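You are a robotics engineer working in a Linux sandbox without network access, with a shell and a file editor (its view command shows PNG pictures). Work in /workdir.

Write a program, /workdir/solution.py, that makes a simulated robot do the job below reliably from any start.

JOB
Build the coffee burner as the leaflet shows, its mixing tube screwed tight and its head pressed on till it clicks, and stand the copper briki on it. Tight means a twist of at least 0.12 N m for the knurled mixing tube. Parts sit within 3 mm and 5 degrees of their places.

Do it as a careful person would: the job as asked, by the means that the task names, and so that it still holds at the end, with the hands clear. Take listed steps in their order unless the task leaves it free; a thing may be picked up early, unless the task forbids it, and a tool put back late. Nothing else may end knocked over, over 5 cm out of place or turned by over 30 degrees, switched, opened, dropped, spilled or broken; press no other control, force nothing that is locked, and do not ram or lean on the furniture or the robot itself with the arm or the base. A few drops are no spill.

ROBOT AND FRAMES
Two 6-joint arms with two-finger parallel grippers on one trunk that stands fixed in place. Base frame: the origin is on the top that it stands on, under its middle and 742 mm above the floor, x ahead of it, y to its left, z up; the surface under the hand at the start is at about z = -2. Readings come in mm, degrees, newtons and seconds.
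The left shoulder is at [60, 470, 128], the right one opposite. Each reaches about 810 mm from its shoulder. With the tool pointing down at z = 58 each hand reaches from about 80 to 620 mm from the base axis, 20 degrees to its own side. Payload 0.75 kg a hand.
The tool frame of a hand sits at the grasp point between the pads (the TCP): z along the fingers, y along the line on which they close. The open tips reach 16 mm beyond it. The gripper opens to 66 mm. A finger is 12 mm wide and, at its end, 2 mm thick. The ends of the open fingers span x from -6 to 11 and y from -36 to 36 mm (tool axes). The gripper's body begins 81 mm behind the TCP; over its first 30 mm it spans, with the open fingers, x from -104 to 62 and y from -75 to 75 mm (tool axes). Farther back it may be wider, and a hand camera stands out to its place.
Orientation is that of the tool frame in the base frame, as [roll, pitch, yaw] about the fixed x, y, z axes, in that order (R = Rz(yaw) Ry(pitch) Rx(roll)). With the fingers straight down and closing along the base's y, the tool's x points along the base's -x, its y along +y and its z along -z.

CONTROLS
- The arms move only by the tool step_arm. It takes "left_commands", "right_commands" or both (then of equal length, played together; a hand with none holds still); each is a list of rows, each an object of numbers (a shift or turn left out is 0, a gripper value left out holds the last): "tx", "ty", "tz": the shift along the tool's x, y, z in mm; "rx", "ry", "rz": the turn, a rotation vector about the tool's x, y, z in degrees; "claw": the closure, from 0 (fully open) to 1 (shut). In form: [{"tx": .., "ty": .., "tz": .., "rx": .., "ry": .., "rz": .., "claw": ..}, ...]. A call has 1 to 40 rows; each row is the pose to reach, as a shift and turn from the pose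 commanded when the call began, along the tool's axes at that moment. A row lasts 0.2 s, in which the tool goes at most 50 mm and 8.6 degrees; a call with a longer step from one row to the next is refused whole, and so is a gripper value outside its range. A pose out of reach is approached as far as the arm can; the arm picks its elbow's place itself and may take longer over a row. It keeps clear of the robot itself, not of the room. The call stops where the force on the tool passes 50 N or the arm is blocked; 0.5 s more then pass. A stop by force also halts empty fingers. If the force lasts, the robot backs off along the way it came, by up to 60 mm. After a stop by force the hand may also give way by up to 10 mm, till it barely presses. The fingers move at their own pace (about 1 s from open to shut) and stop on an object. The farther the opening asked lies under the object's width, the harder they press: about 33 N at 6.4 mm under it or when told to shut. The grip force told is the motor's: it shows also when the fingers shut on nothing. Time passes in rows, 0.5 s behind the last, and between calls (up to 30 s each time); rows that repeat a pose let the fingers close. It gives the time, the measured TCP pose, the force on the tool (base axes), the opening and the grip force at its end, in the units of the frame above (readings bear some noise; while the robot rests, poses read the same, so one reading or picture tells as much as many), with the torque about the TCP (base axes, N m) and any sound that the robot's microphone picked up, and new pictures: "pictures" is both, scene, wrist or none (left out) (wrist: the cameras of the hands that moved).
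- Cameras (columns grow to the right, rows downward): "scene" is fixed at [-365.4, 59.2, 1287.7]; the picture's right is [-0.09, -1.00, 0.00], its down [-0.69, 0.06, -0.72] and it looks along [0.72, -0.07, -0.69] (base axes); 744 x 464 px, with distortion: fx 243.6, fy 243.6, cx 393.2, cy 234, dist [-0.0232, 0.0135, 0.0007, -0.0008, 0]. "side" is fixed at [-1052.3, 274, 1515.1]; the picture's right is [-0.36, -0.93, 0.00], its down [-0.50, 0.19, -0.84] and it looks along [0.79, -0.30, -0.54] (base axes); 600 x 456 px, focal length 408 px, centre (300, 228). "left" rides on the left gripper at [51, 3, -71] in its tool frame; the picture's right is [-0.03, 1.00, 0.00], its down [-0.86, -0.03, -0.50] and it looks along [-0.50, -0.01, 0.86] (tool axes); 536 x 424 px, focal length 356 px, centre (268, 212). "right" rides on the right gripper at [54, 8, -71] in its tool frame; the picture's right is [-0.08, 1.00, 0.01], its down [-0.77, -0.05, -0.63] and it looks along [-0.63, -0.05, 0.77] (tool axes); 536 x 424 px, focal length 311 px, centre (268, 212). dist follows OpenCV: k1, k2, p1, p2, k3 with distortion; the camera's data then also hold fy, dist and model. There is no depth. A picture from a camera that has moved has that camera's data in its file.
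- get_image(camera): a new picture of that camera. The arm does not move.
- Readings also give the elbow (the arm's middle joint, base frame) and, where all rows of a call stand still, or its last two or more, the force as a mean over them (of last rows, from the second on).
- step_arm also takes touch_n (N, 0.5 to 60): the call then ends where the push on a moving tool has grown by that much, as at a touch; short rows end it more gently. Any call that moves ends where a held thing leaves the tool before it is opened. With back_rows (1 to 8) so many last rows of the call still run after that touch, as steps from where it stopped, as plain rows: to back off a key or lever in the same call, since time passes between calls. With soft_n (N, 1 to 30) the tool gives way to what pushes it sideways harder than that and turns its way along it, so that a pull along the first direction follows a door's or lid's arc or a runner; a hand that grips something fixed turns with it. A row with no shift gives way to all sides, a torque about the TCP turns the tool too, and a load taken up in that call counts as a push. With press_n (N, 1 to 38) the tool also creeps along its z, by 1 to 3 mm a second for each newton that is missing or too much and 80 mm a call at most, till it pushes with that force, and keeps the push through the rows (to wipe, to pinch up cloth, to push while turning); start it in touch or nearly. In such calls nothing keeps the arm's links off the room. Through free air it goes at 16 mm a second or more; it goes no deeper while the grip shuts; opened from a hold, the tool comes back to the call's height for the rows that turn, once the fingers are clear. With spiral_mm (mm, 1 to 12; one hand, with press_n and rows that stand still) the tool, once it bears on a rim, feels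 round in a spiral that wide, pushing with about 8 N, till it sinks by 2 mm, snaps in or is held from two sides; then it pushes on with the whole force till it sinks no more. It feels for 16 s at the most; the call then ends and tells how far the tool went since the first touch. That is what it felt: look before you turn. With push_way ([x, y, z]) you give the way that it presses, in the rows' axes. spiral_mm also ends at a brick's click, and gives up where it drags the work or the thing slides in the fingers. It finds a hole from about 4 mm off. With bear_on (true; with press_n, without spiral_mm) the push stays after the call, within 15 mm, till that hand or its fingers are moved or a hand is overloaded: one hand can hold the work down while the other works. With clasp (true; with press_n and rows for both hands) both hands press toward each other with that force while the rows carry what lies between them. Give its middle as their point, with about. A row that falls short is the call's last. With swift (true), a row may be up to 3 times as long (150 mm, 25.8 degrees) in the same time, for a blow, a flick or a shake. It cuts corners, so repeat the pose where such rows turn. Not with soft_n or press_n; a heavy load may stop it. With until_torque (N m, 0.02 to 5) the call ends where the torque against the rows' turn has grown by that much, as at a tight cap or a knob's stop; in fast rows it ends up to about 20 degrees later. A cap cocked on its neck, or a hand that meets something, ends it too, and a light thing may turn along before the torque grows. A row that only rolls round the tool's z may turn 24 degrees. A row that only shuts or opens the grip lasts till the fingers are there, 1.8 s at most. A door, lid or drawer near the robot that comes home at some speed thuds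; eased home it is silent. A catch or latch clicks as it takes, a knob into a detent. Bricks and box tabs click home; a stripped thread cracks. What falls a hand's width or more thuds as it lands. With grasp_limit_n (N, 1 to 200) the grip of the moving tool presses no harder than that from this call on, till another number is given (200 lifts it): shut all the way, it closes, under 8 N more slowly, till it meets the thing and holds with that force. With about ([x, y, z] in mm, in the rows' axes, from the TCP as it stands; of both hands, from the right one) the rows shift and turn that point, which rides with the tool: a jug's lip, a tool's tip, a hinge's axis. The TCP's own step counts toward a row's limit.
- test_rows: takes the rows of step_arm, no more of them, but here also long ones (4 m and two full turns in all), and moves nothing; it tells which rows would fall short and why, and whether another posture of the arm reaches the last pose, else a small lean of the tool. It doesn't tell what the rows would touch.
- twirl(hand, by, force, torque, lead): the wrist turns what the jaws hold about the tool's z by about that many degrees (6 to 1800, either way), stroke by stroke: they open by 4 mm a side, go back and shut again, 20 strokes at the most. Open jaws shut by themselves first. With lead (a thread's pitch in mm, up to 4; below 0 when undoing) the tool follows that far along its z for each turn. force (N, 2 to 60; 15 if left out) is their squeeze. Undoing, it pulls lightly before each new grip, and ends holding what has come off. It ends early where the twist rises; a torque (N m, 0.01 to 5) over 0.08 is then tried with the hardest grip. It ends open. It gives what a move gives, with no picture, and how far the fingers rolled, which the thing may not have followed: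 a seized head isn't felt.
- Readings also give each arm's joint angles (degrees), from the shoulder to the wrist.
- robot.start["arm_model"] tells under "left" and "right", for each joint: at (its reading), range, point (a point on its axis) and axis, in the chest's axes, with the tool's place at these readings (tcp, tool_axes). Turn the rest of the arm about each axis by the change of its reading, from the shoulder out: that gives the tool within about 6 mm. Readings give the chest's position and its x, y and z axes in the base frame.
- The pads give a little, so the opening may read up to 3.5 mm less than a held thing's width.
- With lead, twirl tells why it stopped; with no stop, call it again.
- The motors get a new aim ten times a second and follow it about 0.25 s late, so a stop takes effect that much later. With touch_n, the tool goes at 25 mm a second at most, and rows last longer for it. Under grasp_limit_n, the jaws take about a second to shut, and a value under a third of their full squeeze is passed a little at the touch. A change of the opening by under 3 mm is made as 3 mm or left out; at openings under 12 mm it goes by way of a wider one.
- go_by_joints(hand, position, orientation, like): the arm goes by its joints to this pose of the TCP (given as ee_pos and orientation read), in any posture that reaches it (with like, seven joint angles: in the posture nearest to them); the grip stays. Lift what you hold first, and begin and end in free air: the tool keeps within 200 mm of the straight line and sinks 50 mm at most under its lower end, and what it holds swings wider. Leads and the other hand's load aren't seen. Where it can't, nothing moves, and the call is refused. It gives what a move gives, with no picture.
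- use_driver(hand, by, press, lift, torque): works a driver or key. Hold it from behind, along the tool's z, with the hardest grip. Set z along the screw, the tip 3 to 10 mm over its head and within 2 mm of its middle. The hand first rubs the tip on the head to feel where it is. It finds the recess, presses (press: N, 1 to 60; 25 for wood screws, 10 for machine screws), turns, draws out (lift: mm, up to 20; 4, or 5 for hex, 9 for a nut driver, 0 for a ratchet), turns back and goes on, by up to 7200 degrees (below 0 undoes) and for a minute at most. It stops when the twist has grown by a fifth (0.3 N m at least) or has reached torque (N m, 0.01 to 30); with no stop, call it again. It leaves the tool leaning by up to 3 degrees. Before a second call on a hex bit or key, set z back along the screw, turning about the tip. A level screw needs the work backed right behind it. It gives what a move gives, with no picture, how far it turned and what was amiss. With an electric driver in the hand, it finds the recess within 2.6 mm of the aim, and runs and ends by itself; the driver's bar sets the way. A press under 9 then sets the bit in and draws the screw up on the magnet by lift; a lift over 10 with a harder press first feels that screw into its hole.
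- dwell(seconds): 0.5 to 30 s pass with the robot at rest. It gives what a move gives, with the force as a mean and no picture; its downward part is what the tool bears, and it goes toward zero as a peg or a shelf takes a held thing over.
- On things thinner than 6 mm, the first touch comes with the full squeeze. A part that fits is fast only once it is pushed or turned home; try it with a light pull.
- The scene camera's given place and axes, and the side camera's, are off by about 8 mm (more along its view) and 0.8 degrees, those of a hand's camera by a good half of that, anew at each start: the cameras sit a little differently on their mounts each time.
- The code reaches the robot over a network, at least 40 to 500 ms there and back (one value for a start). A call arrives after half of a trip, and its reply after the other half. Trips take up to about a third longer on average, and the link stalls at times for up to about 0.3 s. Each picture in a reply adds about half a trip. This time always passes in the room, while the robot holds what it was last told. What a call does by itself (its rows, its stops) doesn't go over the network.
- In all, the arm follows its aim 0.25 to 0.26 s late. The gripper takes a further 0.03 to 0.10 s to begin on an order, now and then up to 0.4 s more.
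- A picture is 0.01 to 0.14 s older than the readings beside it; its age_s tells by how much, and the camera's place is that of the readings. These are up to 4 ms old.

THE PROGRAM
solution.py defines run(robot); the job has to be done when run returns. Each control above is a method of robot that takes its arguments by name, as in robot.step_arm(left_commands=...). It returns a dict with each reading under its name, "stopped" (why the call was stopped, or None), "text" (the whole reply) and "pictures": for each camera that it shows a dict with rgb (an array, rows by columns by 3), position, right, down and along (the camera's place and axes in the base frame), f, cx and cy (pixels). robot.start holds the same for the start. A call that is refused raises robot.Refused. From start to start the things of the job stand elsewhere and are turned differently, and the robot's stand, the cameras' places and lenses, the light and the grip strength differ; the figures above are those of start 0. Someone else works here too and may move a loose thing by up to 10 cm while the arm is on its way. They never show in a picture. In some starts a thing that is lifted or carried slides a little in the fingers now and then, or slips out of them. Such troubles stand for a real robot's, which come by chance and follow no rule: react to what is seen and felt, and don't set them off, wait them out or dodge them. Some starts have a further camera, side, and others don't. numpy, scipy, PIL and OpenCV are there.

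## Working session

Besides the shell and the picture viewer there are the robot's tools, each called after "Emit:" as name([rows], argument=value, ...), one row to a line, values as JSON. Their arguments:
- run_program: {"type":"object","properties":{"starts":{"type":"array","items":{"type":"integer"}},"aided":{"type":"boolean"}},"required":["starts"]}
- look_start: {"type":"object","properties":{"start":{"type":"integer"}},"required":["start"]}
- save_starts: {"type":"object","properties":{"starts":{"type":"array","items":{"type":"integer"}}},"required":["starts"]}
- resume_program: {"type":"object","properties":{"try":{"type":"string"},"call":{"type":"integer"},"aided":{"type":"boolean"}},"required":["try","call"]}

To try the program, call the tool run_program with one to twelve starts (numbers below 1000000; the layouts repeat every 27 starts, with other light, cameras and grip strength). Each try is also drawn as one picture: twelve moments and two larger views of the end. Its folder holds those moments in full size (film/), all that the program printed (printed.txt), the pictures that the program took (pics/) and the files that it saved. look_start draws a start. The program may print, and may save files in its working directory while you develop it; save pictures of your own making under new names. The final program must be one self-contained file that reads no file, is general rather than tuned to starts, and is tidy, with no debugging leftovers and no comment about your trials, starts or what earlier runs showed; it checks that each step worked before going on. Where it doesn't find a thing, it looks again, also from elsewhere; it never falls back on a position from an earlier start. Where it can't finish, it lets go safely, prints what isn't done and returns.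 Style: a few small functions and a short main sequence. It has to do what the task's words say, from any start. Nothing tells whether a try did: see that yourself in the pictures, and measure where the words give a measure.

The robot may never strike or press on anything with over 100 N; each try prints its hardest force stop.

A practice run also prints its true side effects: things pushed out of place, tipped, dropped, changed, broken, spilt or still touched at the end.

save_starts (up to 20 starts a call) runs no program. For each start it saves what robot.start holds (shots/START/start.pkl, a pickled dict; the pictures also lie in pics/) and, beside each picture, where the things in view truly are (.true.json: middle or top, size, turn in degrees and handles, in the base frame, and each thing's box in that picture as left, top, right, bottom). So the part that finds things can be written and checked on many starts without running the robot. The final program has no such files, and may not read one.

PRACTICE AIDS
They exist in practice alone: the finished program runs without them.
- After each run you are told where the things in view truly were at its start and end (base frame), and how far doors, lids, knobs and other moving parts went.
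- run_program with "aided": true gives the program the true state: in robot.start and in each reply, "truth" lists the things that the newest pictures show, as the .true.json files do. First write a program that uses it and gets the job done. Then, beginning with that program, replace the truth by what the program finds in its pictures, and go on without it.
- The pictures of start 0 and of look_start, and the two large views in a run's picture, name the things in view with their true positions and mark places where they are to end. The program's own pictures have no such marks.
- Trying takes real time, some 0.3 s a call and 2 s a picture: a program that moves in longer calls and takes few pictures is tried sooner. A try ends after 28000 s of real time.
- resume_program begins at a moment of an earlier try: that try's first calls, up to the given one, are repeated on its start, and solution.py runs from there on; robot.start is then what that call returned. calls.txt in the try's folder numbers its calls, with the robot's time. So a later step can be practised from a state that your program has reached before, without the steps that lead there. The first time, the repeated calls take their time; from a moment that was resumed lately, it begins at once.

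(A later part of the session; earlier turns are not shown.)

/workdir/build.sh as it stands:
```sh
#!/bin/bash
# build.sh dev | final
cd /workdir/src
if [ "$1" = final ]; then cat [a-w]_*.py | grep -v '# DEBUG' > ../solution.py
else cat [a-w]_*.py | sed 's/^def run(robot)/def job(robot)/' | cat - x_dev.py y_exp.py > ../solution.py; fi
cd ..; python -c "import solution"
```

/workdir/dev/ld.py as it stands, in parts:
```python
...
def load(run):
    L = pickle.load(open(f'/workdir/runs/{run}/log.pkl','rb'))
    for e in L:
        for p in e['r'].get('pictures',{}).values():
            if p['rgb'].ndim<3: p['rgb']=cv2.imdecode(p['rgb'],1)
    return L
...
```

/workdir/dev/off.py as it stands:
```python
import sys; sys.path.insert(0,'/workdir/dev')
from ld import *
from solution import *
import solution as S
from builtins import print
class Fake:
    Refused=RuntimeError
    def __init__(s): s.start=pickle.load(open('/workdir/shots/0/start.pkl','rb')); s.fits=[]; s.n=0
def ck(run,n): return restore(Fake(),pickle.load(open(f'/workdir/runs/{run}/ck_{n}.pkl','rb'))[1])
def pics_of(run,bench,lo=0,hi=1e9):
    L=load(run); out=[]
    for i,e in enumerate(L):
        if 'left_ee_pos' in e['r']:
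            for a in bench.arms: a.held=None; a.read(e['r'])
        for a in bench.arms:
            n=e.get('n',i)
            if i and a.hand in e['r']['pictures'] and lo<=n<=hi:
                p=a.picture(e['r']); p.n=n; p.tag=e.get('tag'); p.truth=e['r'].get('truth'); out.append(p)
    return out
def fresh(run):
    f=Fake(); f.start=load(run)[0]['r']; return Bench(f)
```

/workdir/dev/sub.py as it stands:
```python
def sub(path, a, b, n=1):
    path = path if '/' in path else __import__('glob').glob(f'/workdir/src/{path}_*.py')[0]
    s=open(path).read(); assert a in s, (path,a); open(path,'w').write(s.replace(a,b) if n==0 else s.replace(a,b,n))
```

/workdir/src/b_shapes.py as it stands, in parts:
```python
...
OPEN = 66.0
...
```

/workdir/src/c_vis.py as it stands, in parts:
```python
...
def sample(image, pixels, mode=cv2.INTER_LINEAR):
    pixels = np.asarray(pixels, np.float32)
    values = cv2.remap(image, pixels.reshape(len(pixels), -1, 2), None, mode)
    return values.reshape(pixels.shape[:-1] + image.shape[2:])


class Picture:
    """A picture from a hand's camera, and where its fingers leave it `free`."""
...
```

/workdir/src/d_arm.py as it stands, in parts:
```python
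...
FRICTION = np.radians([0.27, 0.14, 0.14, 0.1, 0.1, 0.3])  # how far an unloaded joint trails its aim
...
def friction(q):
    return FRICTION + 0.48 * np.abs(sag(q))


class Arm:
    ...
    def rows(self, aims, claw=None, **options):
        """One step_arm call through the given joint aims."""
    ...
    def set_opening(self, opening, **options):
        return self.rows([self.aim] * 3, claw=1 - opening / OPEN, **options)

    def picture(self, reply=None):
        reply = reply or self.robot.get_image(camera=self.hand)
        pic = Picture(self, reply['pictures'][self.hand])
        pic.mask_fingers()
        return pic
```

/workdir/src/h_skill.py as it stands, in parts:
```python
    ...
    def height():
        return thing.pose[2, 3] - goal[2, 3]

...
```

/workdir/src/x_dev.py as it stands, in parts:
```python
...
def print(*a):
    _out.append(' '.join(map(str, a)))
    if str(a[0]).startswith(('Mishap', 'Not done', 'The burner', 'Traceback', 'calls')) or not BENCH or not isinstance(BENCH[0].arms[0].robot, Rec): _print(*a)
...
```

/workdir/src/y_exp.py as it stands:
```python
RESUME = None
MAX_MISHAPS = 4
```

```bash
cd /workdir; cat dev/sub.py; python - <<'E'
import sys; sys.path.insert(0,'dev')
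from sub import sub
sub('c','''    length = norm(tangent, axis=1)
    thinning = 0.025 + np.arange(len(points)) * 0.037 % 0.06  # foreshortened edges keep fewer points
    keep = (seen[:, 2] > 30) & (length * seen[:, 2] > thinning * pic.f) & (sample(pic.free, pixels, cv2.INTER_NEAREST) > 0)
''','''    keep = (seen[:, 2] > 30) & (sample(pic.free, pixels, cv2.INTER_NEAREST) > 0)
''')
sub('c',"/ length[keep, None]","/ norm(tangent[keep], axis=1)[:, None]")
sub('b','''        i = np.flatnonzero((a != b) | (step != 0))
''','''        side_on = norm(np.cross(self.along, view), axis=1) / norm(view, axis=1)  # foreshortened edges keep fewer points
        i = np.flatnonzero(((a != b) | (step != 0)) & (side_on > 0.25 + np.arange(len(view)) * 0.37 % 0.6))
''')
sub('d','def rows(self, aims, claw=None, **options):','def rows(self, aims, claw=None):')
sub('d',"rows}, **options))","rows}))")
sub('d','def set_opening(self, opening, **options):','def set_opening(self, opening):')
sub('d','opening / OPEN, **options)','opening / OPEN)')
sub('d','''    def picture(self, reply=None):
        reply = reply or self.robot.get_image(camera=self.hand)
        pic = Picture(self, reply['pictures'][self.hand])''','''    def picture(self):
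        pic = Picture(self, self.robot.get_image(camera=self.hand)['pictures'][self.hand])''')
E
./build.sh; cat dev/why.py; ls dev; ls runs | tail -20
```

```text
def sub(path, a, b, n=1):
    path = path if '/' in path else __import__('glob').glob(f'/workdir/src/{path}_*.py')[0]
    s=open(path).read(); assert a in s, (path,a); open(path,'w').write(s.replace(a,b) if n==0 else s.replace(a,b,n))
import sys; sys.path.insert(0,'/workdir/dev')
from off import *
def at(run,n): return restore(Fake(),pickle.loads(pickle.load(open(f'/workdir/runs/{run}/states.pkl','rb'))[n]))
def why(b,thing,top=8):
    out=[]
    for arm in b.arms:
        for g in grasps(b,thing):
            for turn in turns(24 if thing.kind in ROUND else 1):
                T=thing.pose@turn@g.pose
                if T[2,2]<-0.5 and abs(T[2,1])<0.3:
                    qs=[inverse(arm.hand,T),inverse(arm.hand,up(50)@T)]
                    st=max(map(strain,qs))
                    if st<np.inf:
                        bl=hand_balls(g.gap); gg=MAST.gaps(apply(T,bl[:,:3]))-bl[:,3:]; i,j=np.unravel_index(gg.argmin(),gg.shape)
                        out.append((round(min(b.clearance(arm,q,g.gap,[thing]) for q in qs),1),arm.hand,round(g.width),round(np.degrees(np.arccos(-T[2,2]))),round(T[2,1],2),round(st,1),round(gg.min(),1),bl[i].round().tolist(),j))
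    for o in sorted(out)[::-1][:top]: print(*o)
if __name__=='__main__':
    b=at(sys.argv[1],int(sys.argv[2])); print([np.degrees(a.offset).round(1) for a in b.arms],b.body.pose[:3,3]); why(b,getattr(b,sys.argv[3]),14)
cal.py
cat.sh
det.py
e2.py
e3.py
err.py
explib.py
ins.py
kin.py
lagfit.py
ld.py
mot.py
moved.py
ms.py
off.py
plantest.py
ramp.py
refit.py
scn.py
sh.py
shapefit.py
shapes.py
sub.py
top.py
tr.py
vis.py
why.py
016_start8
017_start21
018_start6
019_start6
020_start9
021_start9
023_start1
023_start6
023_start8
023_start9
024_start44
024_start45
024_start6
024_start9
027_start200
027_start201
028_start200
028_start201
028_start202
028_start203
```

Emit:
run_program(starts=[201,202], aided=true)

```text
start 201: the program ran to its end; ended at 1188 s after 765 calls; force stops 0; side effects: gazaki rest1 was dropped, not set down; picture: runs/029_start201/film.png
truly, at the start (base frame, mm): burner body middle [225.0, -105.0, 50.0], turned -170.0 degrees; flame cap middle [128.0, 55.0, -1.0], turned 128.0 degrees; pot rest middle [214.0, -429.0, 32.0], turned -89.0 degrees; pot rest middle [251.0, -428.0, 32.0], turned -89.0 degrees; pot rest middle [287.0, -427.0, 32.0], turned -89.0 degrees; pot rest middle [324.0, -426.0, 32.0], turned -89.0 degrees; copper briki middle [149.0, -258.0, 37.0], turned 175.0 degrees; knurled mixing tube middle [252.0, 43.0, 4.0], turned 19.0 degrees; burner head middle [157.0, 281.0, 0.0], turned 130.0 degrees; cappuccino cup middle [415.0, 467.0, 28.0], turned -105.0 degrees; pot rest rack middle [269.0, -442.0, 3.0], turned -89.0 degrees; wine jug middle [409.0, 791.0, 53.0], turned -30.0 degrees; leaflet middle [429.0, 79.0, 127.0], turned -78.0 degrees
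truly, at the end (base frame, mm): burner body middle [280.0, -48.0, 50.0], turned -174.0 degrees; flame cap middle [280.0, -48.0, 135.0], turned 104.0 degrees; pot rest middle [212.0, -430.0, 32.0], turned -89.0 degrees; pot rest middle [331.0, -129.0, -5.0], turned 102.0 degrees; pot rest middle [244.0, -51.0, 121.0], turned -174.0 degrees; pot rest middle [277.0, -13.0, 121.0], turned 97.0 degrees; copper briki middle [149.0, -258.0, 37.0], turned 175.0 degrees; knurled mixing tube middle [280.0, -48.0, 107.0], turned -26.0 degrees; burner head middle [280.0, -48.0, 127.0], turned 16.0 degrees; leaflet middle [431.0, 79.0, 127.0], turned -78.0 degrees; cappuccino cup middle [415.0, 467.0, 28.0], turned -105.0 degrees; pot rest rack middle [267.0, -443.0, 3.0], turned -89.0 degrees
Mishap: the rest does not go into its seat
Mishap: the rest does not go into its seat
Mishap: the rest does not go into its seat
Mishap: the rest does not go into its seat
Mishap: the right arm stopped short (stopped in row 3 (right hand): the held thing left the tool; the commanded pose is now the measured one)
Traceback line 1424, in run
    job(R)
    ~~~^^^
  File "solution.py", line 1301, in job
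    while steps and persist(bench, steps[0][1]):
                    ~~~~~~~^^^^^^^^^^^^^^^^^^^^
  File "solution.py", line 1288, in persist
    mishap(bench, attempt)  # DEBUG
    ~~~~~~^^^^^^^^^^^^^^^^
  File "solution.py", line 1387, in mishap
    if R.mishaps > MAX_MISHAPS: raise RuntimeError('too many mishaps')
                                ^^^^^^^^^^^^^^^^^^^^^^^^^^^^^^^^^^^^^^
RuntimeError: too many mishaps

calls 765 cpu 61

start 202: the program ran to its end; ended at 1208 s after 707 calls; force stops 0; side effects: none; picture: runs/029_start202/film.png
truly, at the start (base frame, mm): burner body middle [222.0, 117.0, 52.0], turned 30.0 degrees; flame cap middle [126.0, 338.0, 1.0], turned 34.0 degrees; pot rest middle [352.0, -308.0, 34.0], turned -45.0 degrees; pot rest middle [377.0, -282.0, 34.0], turned -46.0 degrees; pot rest middle [403.0, -257.0, 34.0], turned -45.0 degrees; pot rest middle [429.0, -231.0, 34.0], turned -45.0 degrees; copper briki middle [159.0, -159.0, 39.0], turned 167.0 degrees; knurled mixing tube middle [186.0, -33.0, 6.0], turned -62.0 degrees; burner head middle [73.0, 58.0, 3.0], turned 20.0 degrees; leaflet middle [447.0, 84.0, 136.0], turned -76.0 degrees; pot rest rack middle [400.0, -280.0, 6.0], turned -45.0 degrees; ouzo glass middle [606.0, -504.0, 45.0], turned -35.0 degrees
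truly, at the end (base frame, mm): burner body middle [218.0, 115.0, 52.0], turned 30.0 degrees; flame cap middle [218.0, 115.0, 136.0], turned -55.0 degrees; pot rest middle [200.0, 144.0, 122.0], turned 121.0 degrees; pot rest middle [248.0, 132.0, 122.0], turned 31.0 degrees; pot rest middle [188.0, 98.0, 122.0], turned -150.0 degrees; pot rest middle [235.0, 85.0, 122.0], turned -59.0 degrees; copper briki middle [252.0, 135.0, 199.0], turned 31.0 degrees; knurled mixing tube middle [218.0, 115.0, 108.0], turned 121.0 degrees; burner head middle [218.0, 115.0, 128.0], turned 65.0 degrees; cappuccino cup middle [376.0, 620.0, 29.0], turned -140.0 degrees; pot rest rack middle [397.0, -281.0, 6.0], turned -46.0 degrees
Mishap: the rest does not go into its seat
Mishap: the rest does not go into its seat
Mishap: the rest does not go into its seat
Mishap: the briki does not sit right
The burner is built and the briki is on it.
calls 707 cpu 55
```

```bash
cd /workdir; grep -n "rest cost" runs/029_start201/out.txt | head -1; sed -n '/rest cost/,$p' runs/029_start201/out.txt | cut -c1-130 | head -130
```

```text
110:== #586 rest cost 1.3 right lean 0 w 43.3 to [272.09   2.07  82.84]
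== #586 rest cost 1.3 right lean 0 w 43.3 to [272.09   2.07  82.84]
   #589 look rest 0.96 [ 1.21 -0.44 -2.61] [ 0.01 -0.05 -0.12]
   #593 down [-0.33 -0.32 -0.52  0.04 -0.21  0.  ]
   #594 grip 42.6 -0.7
   #598 in hand rest 0.92 [-1.3  -0.25  0.35] [-0.15  0.82  0.34]
   #598 look body 0.88 [-0.06 -0.57  0.05] [-0.03  0.1  -0.06]
   #600 over [ 0.07  0.24 27.4 ] [ 0.07 -0.09  0.26] [6.1, 10.8, 2.2]
   #601 sunk 0 [-0.75 -0.11 21.53] [-0.46  0.27  0.28] [-2.9, -3.3, -0.5]
   #603 sunk 1.5 [-0.51  0.45 18.63] [-0.59  0.2   0.34] [1.4, 2.1, 2.1]
   #604 down [-0.71  0.39 17.8 ] [-0.64  0.22  0.35] [-1.2, -2.0, 1.2]
   #606 sunk 2.5 [-0.4   1.27 14.1 ] [-0.85  0.1   0.46] [0.9, 1.4, 2.1]
   #607 down [-0.39  0.91 11.61] [-0.93  0.12  0.46] [1.2, 1.4, 3.3]
   #608 down [-0.34  0.96  9.9 ] [-0.94  0.12  0.47] [1.3, 1.6, 2.9]
   #610 sunk 3.5 [-0.39  1.69  6.86] [-1.07  0.22  0.49] [1.2, 2.4, 3.3]
   #611 down [-0.32  1.78  5.32] [-1.11  0.23  0.49] [1.6, 1.4, 2.8]
   #613 sunk 2.0 [-0.79  1.4   3.5 ] [-1.41  0.25  0.56] [1.1, 2.5, 2.3]
   #614 down [-0.73  1.39  3.5 ] [-1.41  0.25  0.56] [0.7, 1.1, 1.6]
   #619 look body 0.86 [-1.84  0.7  -0.05] [-0.1   0.03 -1.02]
   #619 look rest 0.72 [-1.12  0.08  0.07] [0.31 0.31 0.99]
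   seat rest [ 0.22  1.1   0.06  0.28 -0.33  0.99]
== #619 rest cost 1.6 right lean 12 w 43.3 to [328.07 -42.02  82.27]
   #623 look rest 0.87 [ 0.65 -0.21 -1.74] [-0.04  0.02  0.27]
   #627 down [-0.27  0.71 -0.2  -0.36  0.02 -0.1 ]
   #628 grip 42.6 -0.7
   #631 in hand rest 0.75 [-0.2   1.27 -1.89] [ 1.67  0.09 -0.08]
   #631 look body 0.84 [ 0.05 -0.38  0.01] [ 0.04  0.02 -0.06]
   #646 over [-0.47  0.16 26.22] [0.02 0.05 0.51] [1.5, 3.0, 0.7]
   #647 sunk 0 [ 0.3  -0.12 22.41] [-0.38  0.09  0.52] [-2.5, -2.0, -0.1]
   #649 sunk 1.5 [ 0.88  0.51 20.59] [-0.36  0.06  0.47] [0.3, 0.3, 2.0]
   #651 sunk 2.5 [ 0.59  0.63 18.89] [-0.46  0.14  0.49] [0.0, 1.3, 2.9]
   #652 down [ 0.81  1.09 18.02] [-0.45  0.14  0.48] [-0.1, 0.3, 1.8]
   #654 sunk 3.5 [ 0.92 -2.28 14.27] [-1.21  0.49  0.46] [-1.0, -1.7, 1.9]
   #655 down [ 1.08 -2.45 12.2 ] [-1.45  0.56  0.48] [-2.0, -3.1, -0.4]
   #656 down [ 0.99 -2.73 10.65] [-1.61  0.65  0.49] [-1.1, -1.6, 1.6]
   #658 sunk 2.0 [ 0.8  -0.29  6.73] [-1.3   1.03  0.31] [1.0, 0.8, 2.3]
   #659 down [ 0.65 -0.12  5.78] [-1.32  1.07  0.31] [-0.8, -0.5, 3.2]
Mishap: the rest does not go into its seat
   !! #659 ["right joints allow a turn about the tool's z of: [210.0, -130.0]"] [65.7, 42.6]
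== #661 rest cost 4.5 right lean 10 w 42.6 to [226.88 -54.57  82.98]
   #664 in hand rest 0.84 [ 0.16 -2.62 -0.21] [-2.05 -0.09 -0.17]
   #664 look body 0.82 [0.12 0.58 0.15] [-0.07 -0.05 -0.02]
   #667 over [-0.33  0.28 26.72] [0.23 0.38 0.13] [0.2, -1.5, 1.1]
   #668 sunk 0 [-0.55  1.59 22.88] [0.07 0.49 0.13] [-0.1, 0.3, 1.8]
   #670 sunk 1.5 [ 0.34  0.23 19.78] [-0.52  0.42  0.1 ] [1.1, 2.5, 2.4]
   #671 down [ 0.11  0.31 17.5 ] [-0.73  0.53  0.13] [-0.7, -3.1, 0.3]
   #672 down [-0.1   0.87 15.33] [-0.83  0.69  0.13] [0.5, 1.6, 2.5]
   #673 down [-0.43  1.22 13.93] [-0.76  0.75  0.15] [0.1, -0.2, 3.7]
   #675 sunk 2.5 [-0.2   1.37 10.64] [-1.08  0.78  0.2 ] [0.4, 1.1, 2.9]
   #676 down [-0.26  1.81  8.4 ] [-0.97  0.82  0.22] [-0.8, 1.0, 3.1]
   #677 down [-0.32  2.09  6.91] [-1.01  0.85  0.24] [-0.7, -1.1, 3.1]
   #679 sunk 3.5 [-0.15  0.79  3.47] [-1.52  0.94  0.22] [0.7, 0.7, 2.6]
   #680 down [-0.26  0.53  2.56] [-1.63  0.98  0.22] [-1.1, -3.4, 0.6]
   #685 look body 0.83 [ 0.17 -0.26 -0.3 ] [-0.05 -0.03  0.03]
   #685 look rest 0.77 [-0.07 -0.19 -0.75] [-1.31 -0.21  0.42]
   seat rest [ 0.09  0.19 -0.75  1.33  0.06  0.41]
== #685 rest cost 1.6 right lean 0 w 43.3 to [328.32 -41.99  82.17]
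   #688 look rest 0.93 [-0.9  -0.22 -1.52] [-0.   -0.02  0.11]
   #693 down [ 0.44 -0.1   0.6   0.05  0.46 -0.21]
   #694 grip 42.6 -0.7
   #697 in hand rest 0.77 [0.22 1.05 0.43] [ 0.74 -0.42 -0.24]
   #697 look body 0.77 [-0.23 -0.03 -0.03] [ 0.12  0.1  -0.  ]
   #704 over [-0.33  0.25 26.61] [-0.15 -0.   -0.25] [2.9, 5.3, 1.7]
   #705 sunk 0 [ 0.57  1.02 23.58] [-0.28 -0.08 -0.25] [-0.3, -0.8, 1.8]
   #707 sunk 1.5 [ 0.4  -0.02 20.41] [-0.76  0.08 -0.25] [-0.5, 0.4, 2.0]
   #708 down [ 0.89  0.88 19.75] [-0.59 -0.01 -0.25] [1.0, 1.7, 3.1]
   #710 sunk 2.5 [ 0.78 -0.26 16.33] [-1.07  0.3  -0.3 ] [1.8, 0.8, 2.1]
   #711 down [ 0.89 -0.38 14.24] [-1.1   0.31 -0.33] [-1.3, -2.1, 0.7]
   #712 down [ 1.01 -0.19 13.34] [-1.06  0.3  -0.33] [0.0, 0.3, 3.8]
   #714 sunk 3.5 [1.14 0.9  9.92] [-1.14  0.59 -0.17] [0.9, 0.6, 1.7]
   #715 down [1.15 0.92 9.41] [-1.14  0.59 -0.17] [-0.8, 0.8, 3.0]
   #717 sunk 2.0 [ 0.87 -1.55  5.98] [-1.84  0.99 -0.28] [-0.3, 0.0, 1.6]
   #718 down [ 0.6  -1.15  5.99] [-1.81  0.97 -0.24] [2.6, 4.0, 8.1]
Mishap: the rest does not go into its seat
   !! #718 ["right joints allow a turn about the tool's z of: [210.0, -140.0]"] [65.7, 42.6]
== #720 rest cost 4.4 right lean 1 w 42.6 to [328.25 -42.21  82.06]
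   #722 in hand rest 0.8 [-0.61  2.75 -2.57] [ 1.71  0.03 -0.28]
   #722 look body 0.77 [0.09 0.02 0.1 ] [0.05 0.06 0.04]
   #729 over [ 0.16 -0.47 26.85] [ 0.05 -0.44 -0.03] [-3.9, -6.7, -2.8]
   #730 sunk 0 [ 0.98  0.99 23.13] [ 0.08 -0.46 -0.03] [1.0, 1.3, 1.9]
   #732 sunk 1.5 [-0.36  0.23 19.3 ] [-0.43  0.06 -0.02] [-1.3, -1.7, 0.2]
   #733 down [ 0.28  1.31 18.12] [-0.22 -0.05 -0.01] [0.2, -0.1, 2.2]
   #735 sunk 2.5 [ 0.14 -0.76 14.74] [-0.9   0.27  0.1 ] [-1.2, -1.4, 2.1]
   #736 down [ 0.58 -0.22 14.  ] [-0.78  0.18  0.11] [0.7, 0.1, 2.8]
   #738 sunk 3.5 [ 0.23  0.3  10.88] [-0.89  0.47  0.06] [-0.7, -0.9, 0.4]
   #739 down [0.51 0.71 9.72] [-0.82  0.43  0.07] [1.3, 1.2, 1.9]
   #741 sunk 2.0 [ 0.58 -0.61  6.13] [-1.43  0.81  0.09] [-0.5, -0.3, 1.5]
   #742 down [ 0.51 -0.55  5.44] [-1.44  0.82  0.1 ] [-0.6, 1.2, 4.0]
Mishap: the rest does not go into its seat
   !! #742 ["right joints allow a turn about the tool's z of: [210.0, -140.0]"] [65.7, 42.6]
== #744 rest cost 7.3 right lean 3 w 42.6 to [328.43 -42.23  82.12]
   #746 in hand rest 0.83 [-0.31  2.29 -0.44] [ 1.73  0.19 -0.2 ]
   #746 look body 0.76 [0.03 0.44 0.19] [ 0.05  0.03 -0.01]
   #749 over [-0.36 -0.03 26.81] [-0.06  0.01  0.22] [0.3, -0.5, -1.4]
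   #750 sunk 0 [-0.19  1.34 23.33] [-0.1   0.14  0.27] [-1.3, -0.5, 0.4]
   #752 sunk 1.5 [ 0.29 -0.54 19.3 ] [-0.8   0.22  0.21] [-3.8, -7.1, -2.2]
   #753 down [ 0.85  0.29 17.49] [-0.67  0.14  0.23] [0.7, 2.3, 2.7]
   #755 sunk 2.5 [ 0.24  0.55 12.92] [-0.98  0.54  0.22] [2.4, 2.2, 2.6]
   #756 down [ 0.3   0.9  11.64] [-0.96  0.52  0.24] [0.4, 1.4, 3.8]
   #758 sunk 3.5 [0.35 0.03 8.62] [-1.43  0.69  0.22] [0.5, 1.4, 3.1]
   #759 down [ 0.39 -0.04  7.11] [-1.53  0.75  0.21] [-2.0, -4.4, -1.6]
   #761 sunk 2.0 [0.26 0.11 6.56] [-1.63  0.68  0.29] [-0.1, 0.1, 3.1]
   #762 down [0.15 0.39 6.23] [-1.59  0.67  0.31] [-1.2, -1.8, 3.1]
Mishap: the rest does not go into its seat
   !! #762 ["right joints allow a turn about the tool's z of: [210.0, -140.0]"] [65.7, 42.6]
== #764 rest cost 7.5 right lean 5 w 42.6 to [328.5  -41.87  82.29]
Mishap: the right arm stopped short (stopped in row 3 (right hand): the held thing left the tool; the commanded pose is now the me
   !! #765 ["right joints allow a turn about the tool's z of: [210.0, -130.0]", 'stopped in row 3 (right hand): the held thing lef
Traceback line 1424, in run
    job(R)
    ~~~^^^
  File "solution.py", line 1301, in job
    while steps and persist(bench, steps[0][1]):
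                    ~~~~~~~^^^^^^^^^^^^^^^^^^^^
  File "solution.py", line 1288, in persist
    mishap(bench, attempt)  # DEBUG
    ~~~~~~^^^^^^^^^^^^^^^^
  File "solution.py", line 1387, in mishap
    if R.mishaps > MAX_MISHAPS: raise RuntimeError('too many mishaps')
                                ^^^^^^^^^^^^^^^^^^^^^^^^^^^^^^^^^^^^^^
RuntimeError: too many mishaps

calls 765 cpu 61
```

```bash
cd /workdir; cat dev/ins.py dev/err.py; python dev/ins.py '029*' rest
```

```text
"""ins.py glob kind: one line per placing"""
import sys,glob,re
for r in sorted(glob.glob(f'/workdir/runs/{sys.argv[1]}')):
    for blk in open(r+'/out.txt').read().split('== ')[1:]:
        h=blk.split('\n')[0].split()
        if h[1]!=sys.argv[2] or 'in hand' not in blk: continue
        f=lambda p:' '.join('%.1f'%float(x) if i or p[:4]=='seat' else x for i,x in enumerate(re.findall(r'-?\d+\.\d*',(re.findall(p+r'(.*)',blk) or [''])[-1])))
        print(r.split('start')[1],h[0],h[3],h[4][0],h[6],h[8],'| hand',f('in hand '+h[1]),'| tries',blk.count('sunk'),'|',f('look '+h[1])[:4],'seat',f('seat '+h[1]),'MISHAP' if 'Mishap' in blk else '')
"""err.py run...: believed minus true position of the held thing relative to the body (body axes), whenever it changes by a look"""
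import sys,glob; sys.path.insert(0,'/workdir/dev')
from why import *
NM={'tube':'knurled mixing tube','head':'burner head','cap':'flame cap','briki':'copper briki','rest':'pot rest'}
MID={'tube':(0,0,20),'head':(0,0,7.5),'cap':(0,0,6.3),'rest':(-14.5,0,34.3),'briki':(40,0,44)}
def series(run):
    L=pickle.load(open(f'/workdir/runs/{run}/log.pkl','rb')); st=pickle.load(open(f'/workdir/runs/{run}/states.pkl','rb'))
    for e in L:
        if e['n'] not in st or 'truth' not in e['r']: continue
        s=pickle.loads(st[e['n']]); a=[a for a in s['arms'] if a['held']]
        if not a: continue
        t=s['things'][a[0]['held']]; body=s['things'][0]['pose']; tr=e['r']['truth']; tb=[x for x in tr if x['name']=='burner body']; c=apply(t['pose'],np.array(MID[t['kind']])*s['size'])
        tt=[x for x in tr if x['name']==NM[t['kind']]]
        if not tb or not tt: continue
        x=min(tt,key=lambda x:norm(x['centre']-c)); rel=np.array(x['centre'])-(*tb[0]['centre'][:2],tb[0]['foot_top_z'][0])
        yield e,a[0],t,(c-body[:3,3]-rel)@t['pose'][:3,:3],x
if __name__=='__main__':
    for e,a,t,d,x in series(sys.argv[1]):
        if int(sys.argv[2])<=e['n']<=int(sys.argv[3]): print(e['n'],t['kind'],d.round(1),'tilt',x['tilt'],round(np.degrees(np.arccos(t['pose'][2,2])),1),'z',t['pose'][2,3].round(1),e['r'].get(a['hand']+'_force'),'lag',np.degrees(a['joints']-a['aim']).round(2),'bias',np.degrees(a['bias'])[:3].round(2))
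201 #586 1.3 r 0 43.3 | hand 0.92 -1.3 -0.2 0.3 -0.1 0.8 0.3 | tries 5 | 0.72 seat 0.2 1.1 0.1 0.3 -0.3 1.0 
201 #619 1.6 r 12 43.3 | hand 0.75 -0.2 1.3 -1.9 1.7 0.1 -0.1 | tries 5 | 0.87 seat  MISHAP
201 #661 4.5 r 10 42.6 | hand 0.84 0.2 -2.6 -0.2 -2.0 -0.1 -0.2 | tries 4 | 0.77 seat 0.1 0.2 -0.8 1.3 0.1 0.4 
201 #685 1.6 r 0 43.3 | hand 0.77 0.2 1.1 0.4 0.7 -0.4 -0.2 | tries 5 | 0.93 seat  MISHAP
201 #720 4.4 r 1 42.6 | hand 0.8 -0.6 2.8 -2.6 1.7 0.0 -0.3 | tries 5 |  seat  MISHAP
201 #744 7.3 r 3 42.6 | hand 0.83 -0.3 2.3 -0.4 1.7 0.2 -0.2 | tries 5 |  seat  MISHAP
202 #400 5.6 r 49 43.0 | hand 0.98 -0.3 1.7 0.7 1.5 0.1 -0.1 | tries 5 | 0.7  seat 0.2 -1.6 -0.6 -0.1 -0.5 0.2 
202 #443 5.7 r 49 43.0 | hand 0.92 2.0 -0.3 0.6 1.3 -0.9 0.6 | tries 4 | 0.64 seat -0.9 1.8 -0.1 0.1 -0.4 0.2 
202 #484 4.4 r 25 4.0 | hand 0.91 -0.9 1.2 0.6 1.9 -0.5 0.2 | tries 4 | 0.67 seat -0.5 -2.3 0.3 1.2 0.4 -0.4 
202 #529 3.2 r 25 43.0 | hand 0.68 1.2 0.7 1.2 0.6 -1.6 -0.1 | tries 5 | 0.9  seat  MISHAP
202 #564 5.4 r 24 42.2 | hand 0.68 0.3 0.3 0.5 0.4 -0.9 -0.4 | tries 5 |  seat  MISHAP
202 #591 5.8 r 23 42.2 | hand 0.73 -0.2 0.1 0.6 0.2 -0.5 -0.3 | tries 5 |  seat  MISHAP
202 #617 9.4 r 22 42.2 | hand 0.76 1.9 0.9 -0.3 0.7 -1.3 -0.3 | tries 2 | 0.6  seat -1.1 1.0 -0.1 -1.5 -0.3 -0.2 
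```

```bash
cd /workdir; sed -i "s/,'bias',np.degrees(a\['bias'\])\[:3\].round(2)//" dev/err.py; python dev/err.py 029_start201 744 765; python - <<'E'
import pickle
L=pickle.load(open('/workdir/runs/029_start201/log.pkl','rb'))
for e in L[-3:]:
    r=e['r']; print(e['n'],r['time'],r['right_ee_pos'],r['right_gripper_width'],r['right_grip_force'],r['stopped'],r.get('heard'),len(e['kw'].get('right_commands',[])),[(t['centre'],t['tilt']) for t in r['truth'] if t['name']=='pot rest'])
E
grep -l "left the tool" runs/*/printed.txt; grep -c "left the tool" runs/*/printed.txt | tr '\n' ' '
```

```text
744 rest [ 0.6 -1.6  1.5] tilt 3 2.3 z 121.2 [-6.1, -11.0, -4.7] lag [-0.02  0.84  0.64  0.02  0.29  0.03]
745 rest [ 1.  -0.3  0.7] tilt 1 0.5 z 129.6 [7.6, 9.7, 2.6] lag [ 0.02  1.92  0.37  0.08 -0.06  0.21]
746 rest [ 0.9  0.6 -0. ] tilt 1 2.0 z 129.2 None lag [ 0.02  1.92  0.37  0.08 -0.06  0.21]
747 rest [ 0.6 -0.8  0.1] tilt 2 0.7 z 128.2 [8.1, 11.4, 3.7] lag [-0.23  2.01  0.27 -0.01 -0.03 -0.55]
748 rest [ 0.5 -0.8  0.3] tilt 2 0.7 z 109.4 [6.2, 11.5, 3.4] lag [ 0.09  2.07  0.13  0.11  0.11 -0.67]
749 rest [ 0.7 -0.3 -0. ] tilt 2 0.6 z 109.1 [0.3, -0.5, -1.4] lag [ 0.    1.19  0.8   0.16 -0.13 -0.54]
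750 rest [1.  0.  0.5] tilt 2 0.7 z 105.6 [-1.3, -0.5, 0.4] lag [ 0.01  0.32  0.6   0.1  -0.32 -0.02]
751 rest [ 0.2 -0.2  3.9] tilt 2 0.8 z 102.9 [-3.1, -6.3, -2.8] lag [-0.    0.52  0.79 -0.02 -0.16  0.01]
752 rest [ 0.4 -0.4  4.5] tilt 2 1.0 z 101.6 [-3.8, -7.1, -2.2] lag [ 0.01  0.61  0.58 -0.07 -0.02  0.  ]
753 rest [ 0.9 -0.7  4.7] tilt 2 0.8 z 99.8 [0.7, 2.3, 2.7] lag [-0.    0.23  0.92  0.   -0.52 -0.  ]
754 rest [ 0.2 -1.   4. ] tilt 2 1.5 z 96.0 [-0.6, -1.7, 0.7] lag [-0.05  0.73  0.78  0.07  0.09  0.  ]
755 rest [ 0.6 -0.2  4.2] tilt 2 1.3 z 95.2 [2.4, 2.2, 2.6] lag [ 0.02  0.47  0.72  0.02 -0.33 -0.  ]
756 rest [0.7 0.1 4. ] tilt 2 1.3 z 93.9 [0.4, 1.4, 3.8] lag [ 0.02  0.24  0.82  0.   -0.3   0.  ]
757 rest [ 0.7 -0.6  4. ] tilt 3 1.7 z 90.9 [-1.8, -1.9, 0.9] lag [ 0.01  0.64  0.73 -0.05 -0.03  0.  ]
758 rest [ 0.8 -0.5  4. ] tilt 3 1.7 z 90.9 [0.5, 1.4, 3.1] lag [ 0.    0.47  0.59  0.01 -0.04  0.  ]
759 rest [ 0.8 -0.5  4.5] tilt 3 1.8 z 89.4 [-2.0, -4.4, -1.6] lag [-0.01  0.34  0.7   0.01 -0.13 -0.  ]
760 rest [0.8 0.6 4. ] tilt 3 1.9 z 88.8 [-0.8, -0.6, 0.9] lag [ 0.07  0.42  0.69 -0.18 -0.07 -0.01]
761 rest [0.8 0.7 4. ] tilt 3 1.9 z 88.8 [-0.1, 0.1, 3.1] lag [ 0.    0.47  0.59  0.01 -0.04  0.  ]
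762 rest [0.7 1.  3.6] tilt 3 1.8 z 88.5 [-1.2, -1.8, 3.1] lag [ 0.02  0.22  0.68  0.03 -0.15  0.  ]
763 rest [0.8 0.3 4.3] tilt 3 1.9 z 89.2 [-4.8, -5.8, -4.1] lag [-0.06  1.28  0.5   0.03  0.18 -0.01]
764 rest [ 0.7 -0.8  4.5] tilt 3 2.2 z 123.4 [-6.0, -10.2, -4.2] lag [-0.05  0.41  1.4   0.19 -0.13  0.14]
765 rest [ 64.2 -64.6  46. ] tilt 0 0.4 z 129.8 [4.0, 6.5, 2.2] lag [ 0.    1.25  0.59  0.01 -0.02  0.  ]
763 1183.6 [317.0, -44.8, 172.4] 42.6 32.7 None None 4 [([212.0, -430.0, 32.0], 0), ([317.0, -44.0, 122.0], 3), ([244.0, -51.0, 121.0], 3), ([277.0, -13.0, 121.0], 0)]
764 1185.6 [316.6, -46.4, 206.4] 42.6 32.6 None None 7 [([212.0, -430.0, 32.0], 0), ([316.0, -45.0, 156.0], 3), ([244.0, -51.0, 121.0], 3), ([277.0, -13.0, 121.0], 0)]
765 1187.7 [346.2, -73.0, 212.3] 0.0 25.8 stopped in row 3 (right hand): the held thing left the tool; the commanded pose is now the measured one None 3 [([212.0, -430.0, 32.0], 0), ([331.0, -129.0, -5.0], 90), ([244.0, -51.0, 121.0], 3), ([277.0, -13.0, 121.0], 0)]
runs/016_start21/printed.txt
runs/028_start201/printed.txt
runs/029_start201/printed.txt
runs/004_start1/printed.txt:0 runs/005_start11/printed.txt:0 runs/005_start17/printed.txt:0 runs/005_start4/printed.txt:0 runs/006_start40/printed.txt:0 runs/006_start41/printed.txt:0 runs/006_start42/printed.txt:0 runs/006_start43/printed.txt:0 runs/007_start3/printed.txt:0 runs/008_start3/printed.txt:0 runs/009_start3/printed.txt:0 runs/010_start3/printed.txt:0 runs/011_start3/printed.txt:0 runs/012_start3/printed.txt:0 runs/013_start3/printed.txt:0 runs/014_start3/printed.txt:0 runs/015_start3/printed.txt:0 runs/016_start1/printed.txt:0 runs/016_start21/printed.txt:4 runs/016_start6/printed.txt:0 runs/016_start8/printed.txt:0 runs/017_start21/printed.txt:0 runs/018_start6/printed.txt:0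 runs/019_start6/printed.txt:0 runs/020_start9/printed.txt:0 runs/021_start9/printed.txt:0 runs/023_start1/printed.txt:0 runs/023_start6/printed.txt:0 runs/023_start8/printed.txt:0 runs/023_start9/printed.txt:0 runs/024_start44/printed.txt:0 runs/024_start45/printed.txt:0 runs/024_start6/printed.txt:0 runs/024_start9/printed.txt:0 runs/027_start200/printed.txt:0 runs/027_start201/printed.txt:0 runs/028_start200/printed.txt:0 runs/028_start201/printed.txt:2 runs/028_start202/printed.txt:0 runs/028_start203/printed.txt:0 runs/029_start201/printed.txt:1 runs/029_start202/printed.txt:0 
```

```bash
cd /workdir; python - <<'E'
import sys; sys.path.insert(0,'dev')
from sub import sub
sub('d','depth / lever + FRICTION[1]','depth / lever + friction(self.q)[1]')
sub('h','if not entry or height() < 4:','if not entry or height() < max(4, entry / 2 if radius > 1.5 else 0):')
E
./build.sh; sed -n '/briki cost/,$p' runs/029_start202/out.txt | cut -c1-130; grep -h "stroke\|tight" runs/029_start20[12]/out.txt | cut -c1-130
```

```text
== #647 briki cost 2.9 right lean 41 w 52.6 to [214.61 117.08 152.47]
   #650 look briki 0.68 [ 0.49 -0.68  1.64] [-0.31 -0.22 -0.04]
   #658 down [ 0.56 -0.06 -0.67 -0.15  0.17 -0.01]
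   #659 grip 52.4 -0.2
   #663 in hand briki 0.69 [-0.5   0.15  0.02] [-0.1   0.29  0.37]
   #666 look body 0.52 [-0.02 -0.14  0.36] [-0.06  0.03  0.24]
   #671 over [-0.32 -0.38  3.52] [-0.59  0.14 -0.14] [-0.5, -0.8, -3.4]
   #672 sunk 0 [-0.08  1.17  0.91] [-0.73  0.18 -0.16] [-1.5, -9.7, 0.4]
   #679 look body 0.5 [-0.39  0.3  -0.33] [0.01 0.11 0.1 ]
   #681 look briki 0.67 [-2.8  -1.02  0.48] [-0.33  0.84 -1.16]
   seat briki [-2.92  0.57  0.48  0.15  0.89 -1.16]
Mishap: the briki does not sit right
   !! #681 ['taken'] [66.0, 66.0]
== #681 briki cost 0.5 left lean 12 w 52.6 to [214.59 117.36 152.51]
   #686 look briki 0.78 [ 0.36 -0.94 -0.88] [ 0.42  0.39 -0.15]
   #690 down [-0.63 -0.07 -0.43 -0.02 -0.16  0.21]
   #691 grip 51.5 -1.1
   #694 in hand briki 0.7 [-0.59  0.48  0.36] [0.26 0.4  0.23]
   #694 look body 0.82 [-1.26 -1.4   0.06] [-0.02  0.02 -0.46]
   #699 over [-0.37  0.11  2.88] [ 0.26 -0.01  0.21] [0.5, -3.5, -2.1]
   #700 sunk 0 [-0.4  -0.19 -0.34] [0.65 0.17 0.27] [-0.2, 5.0, 3.9]
   #705 look body 0.82 [-0.14  0.18 -0.16] [-0.01  0.01 -0.08]
   #705 look briki 0.75 [-0.47 -0.98 -0.49] [-0.    0.62 -0.01]
   seat briki [-0.91 -0.61 -0.49  0.31  0.54 -0.01]
The burner is built and the briki is on it.
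calls 707 cpu 55
== #151 tighten right 31
      stroke 15 0.068 0.046 [ 3  0  1  6  2  1  4  4  5  8  3  4  4  6 10  4] 44 0 4.4
      stroke 15 0.068 0.037 [ 3  3  1  2  3  0  3  7  4  3  2  4  3  7  4 -1] 42 0 4.5
      stroke 15 0.065 0.049 [ 6  6  2 -1  4  6  4  5  4  4  4  6  4  2  2  4] 52 0 4.6
      stroke 15 0.065 0.046 [ 4  5  5  4  5  2  2  2  2  2  1 -1  5  8  5  1] 50 0 4.2
      stroke 15 0.079 0.086 [10 15 14 10 17 12 17 14 17 15 14 17 17 15 15 20] 39 14 4.2
      stroke 15 0.071 0.216 [ 3 29 25 28 21 31 29 25 26 23 23 21 21  9 18 15] 20 14 1.8
      tight  0.071 0.20500000000000002
== #137 tighten left 31
      stroke 15 0.075 -0.006 [ 1 -5 -2 -4  0  3  4  0  0 -2  3  0 -5  4  6 -3] 34 0 4.4
      stroke 15 0.055 0.002 [ 0  2  2  2  5 -1 -2  3  0 -3  0  0 -2 -3  0  0] 34 0 4.4
      stroke 15 0.045 0.012 [-2  4  3  3  4  0  6  3 -2  0 -3  4  2  1  1  1] 37 0 4.5
      stroke 15 0.056 0.134 [ 5  5  5  5 -3 -4  1  2 11  9 11 31 35 37] 14 3 5.6
      tight  0.056 0.16875
```

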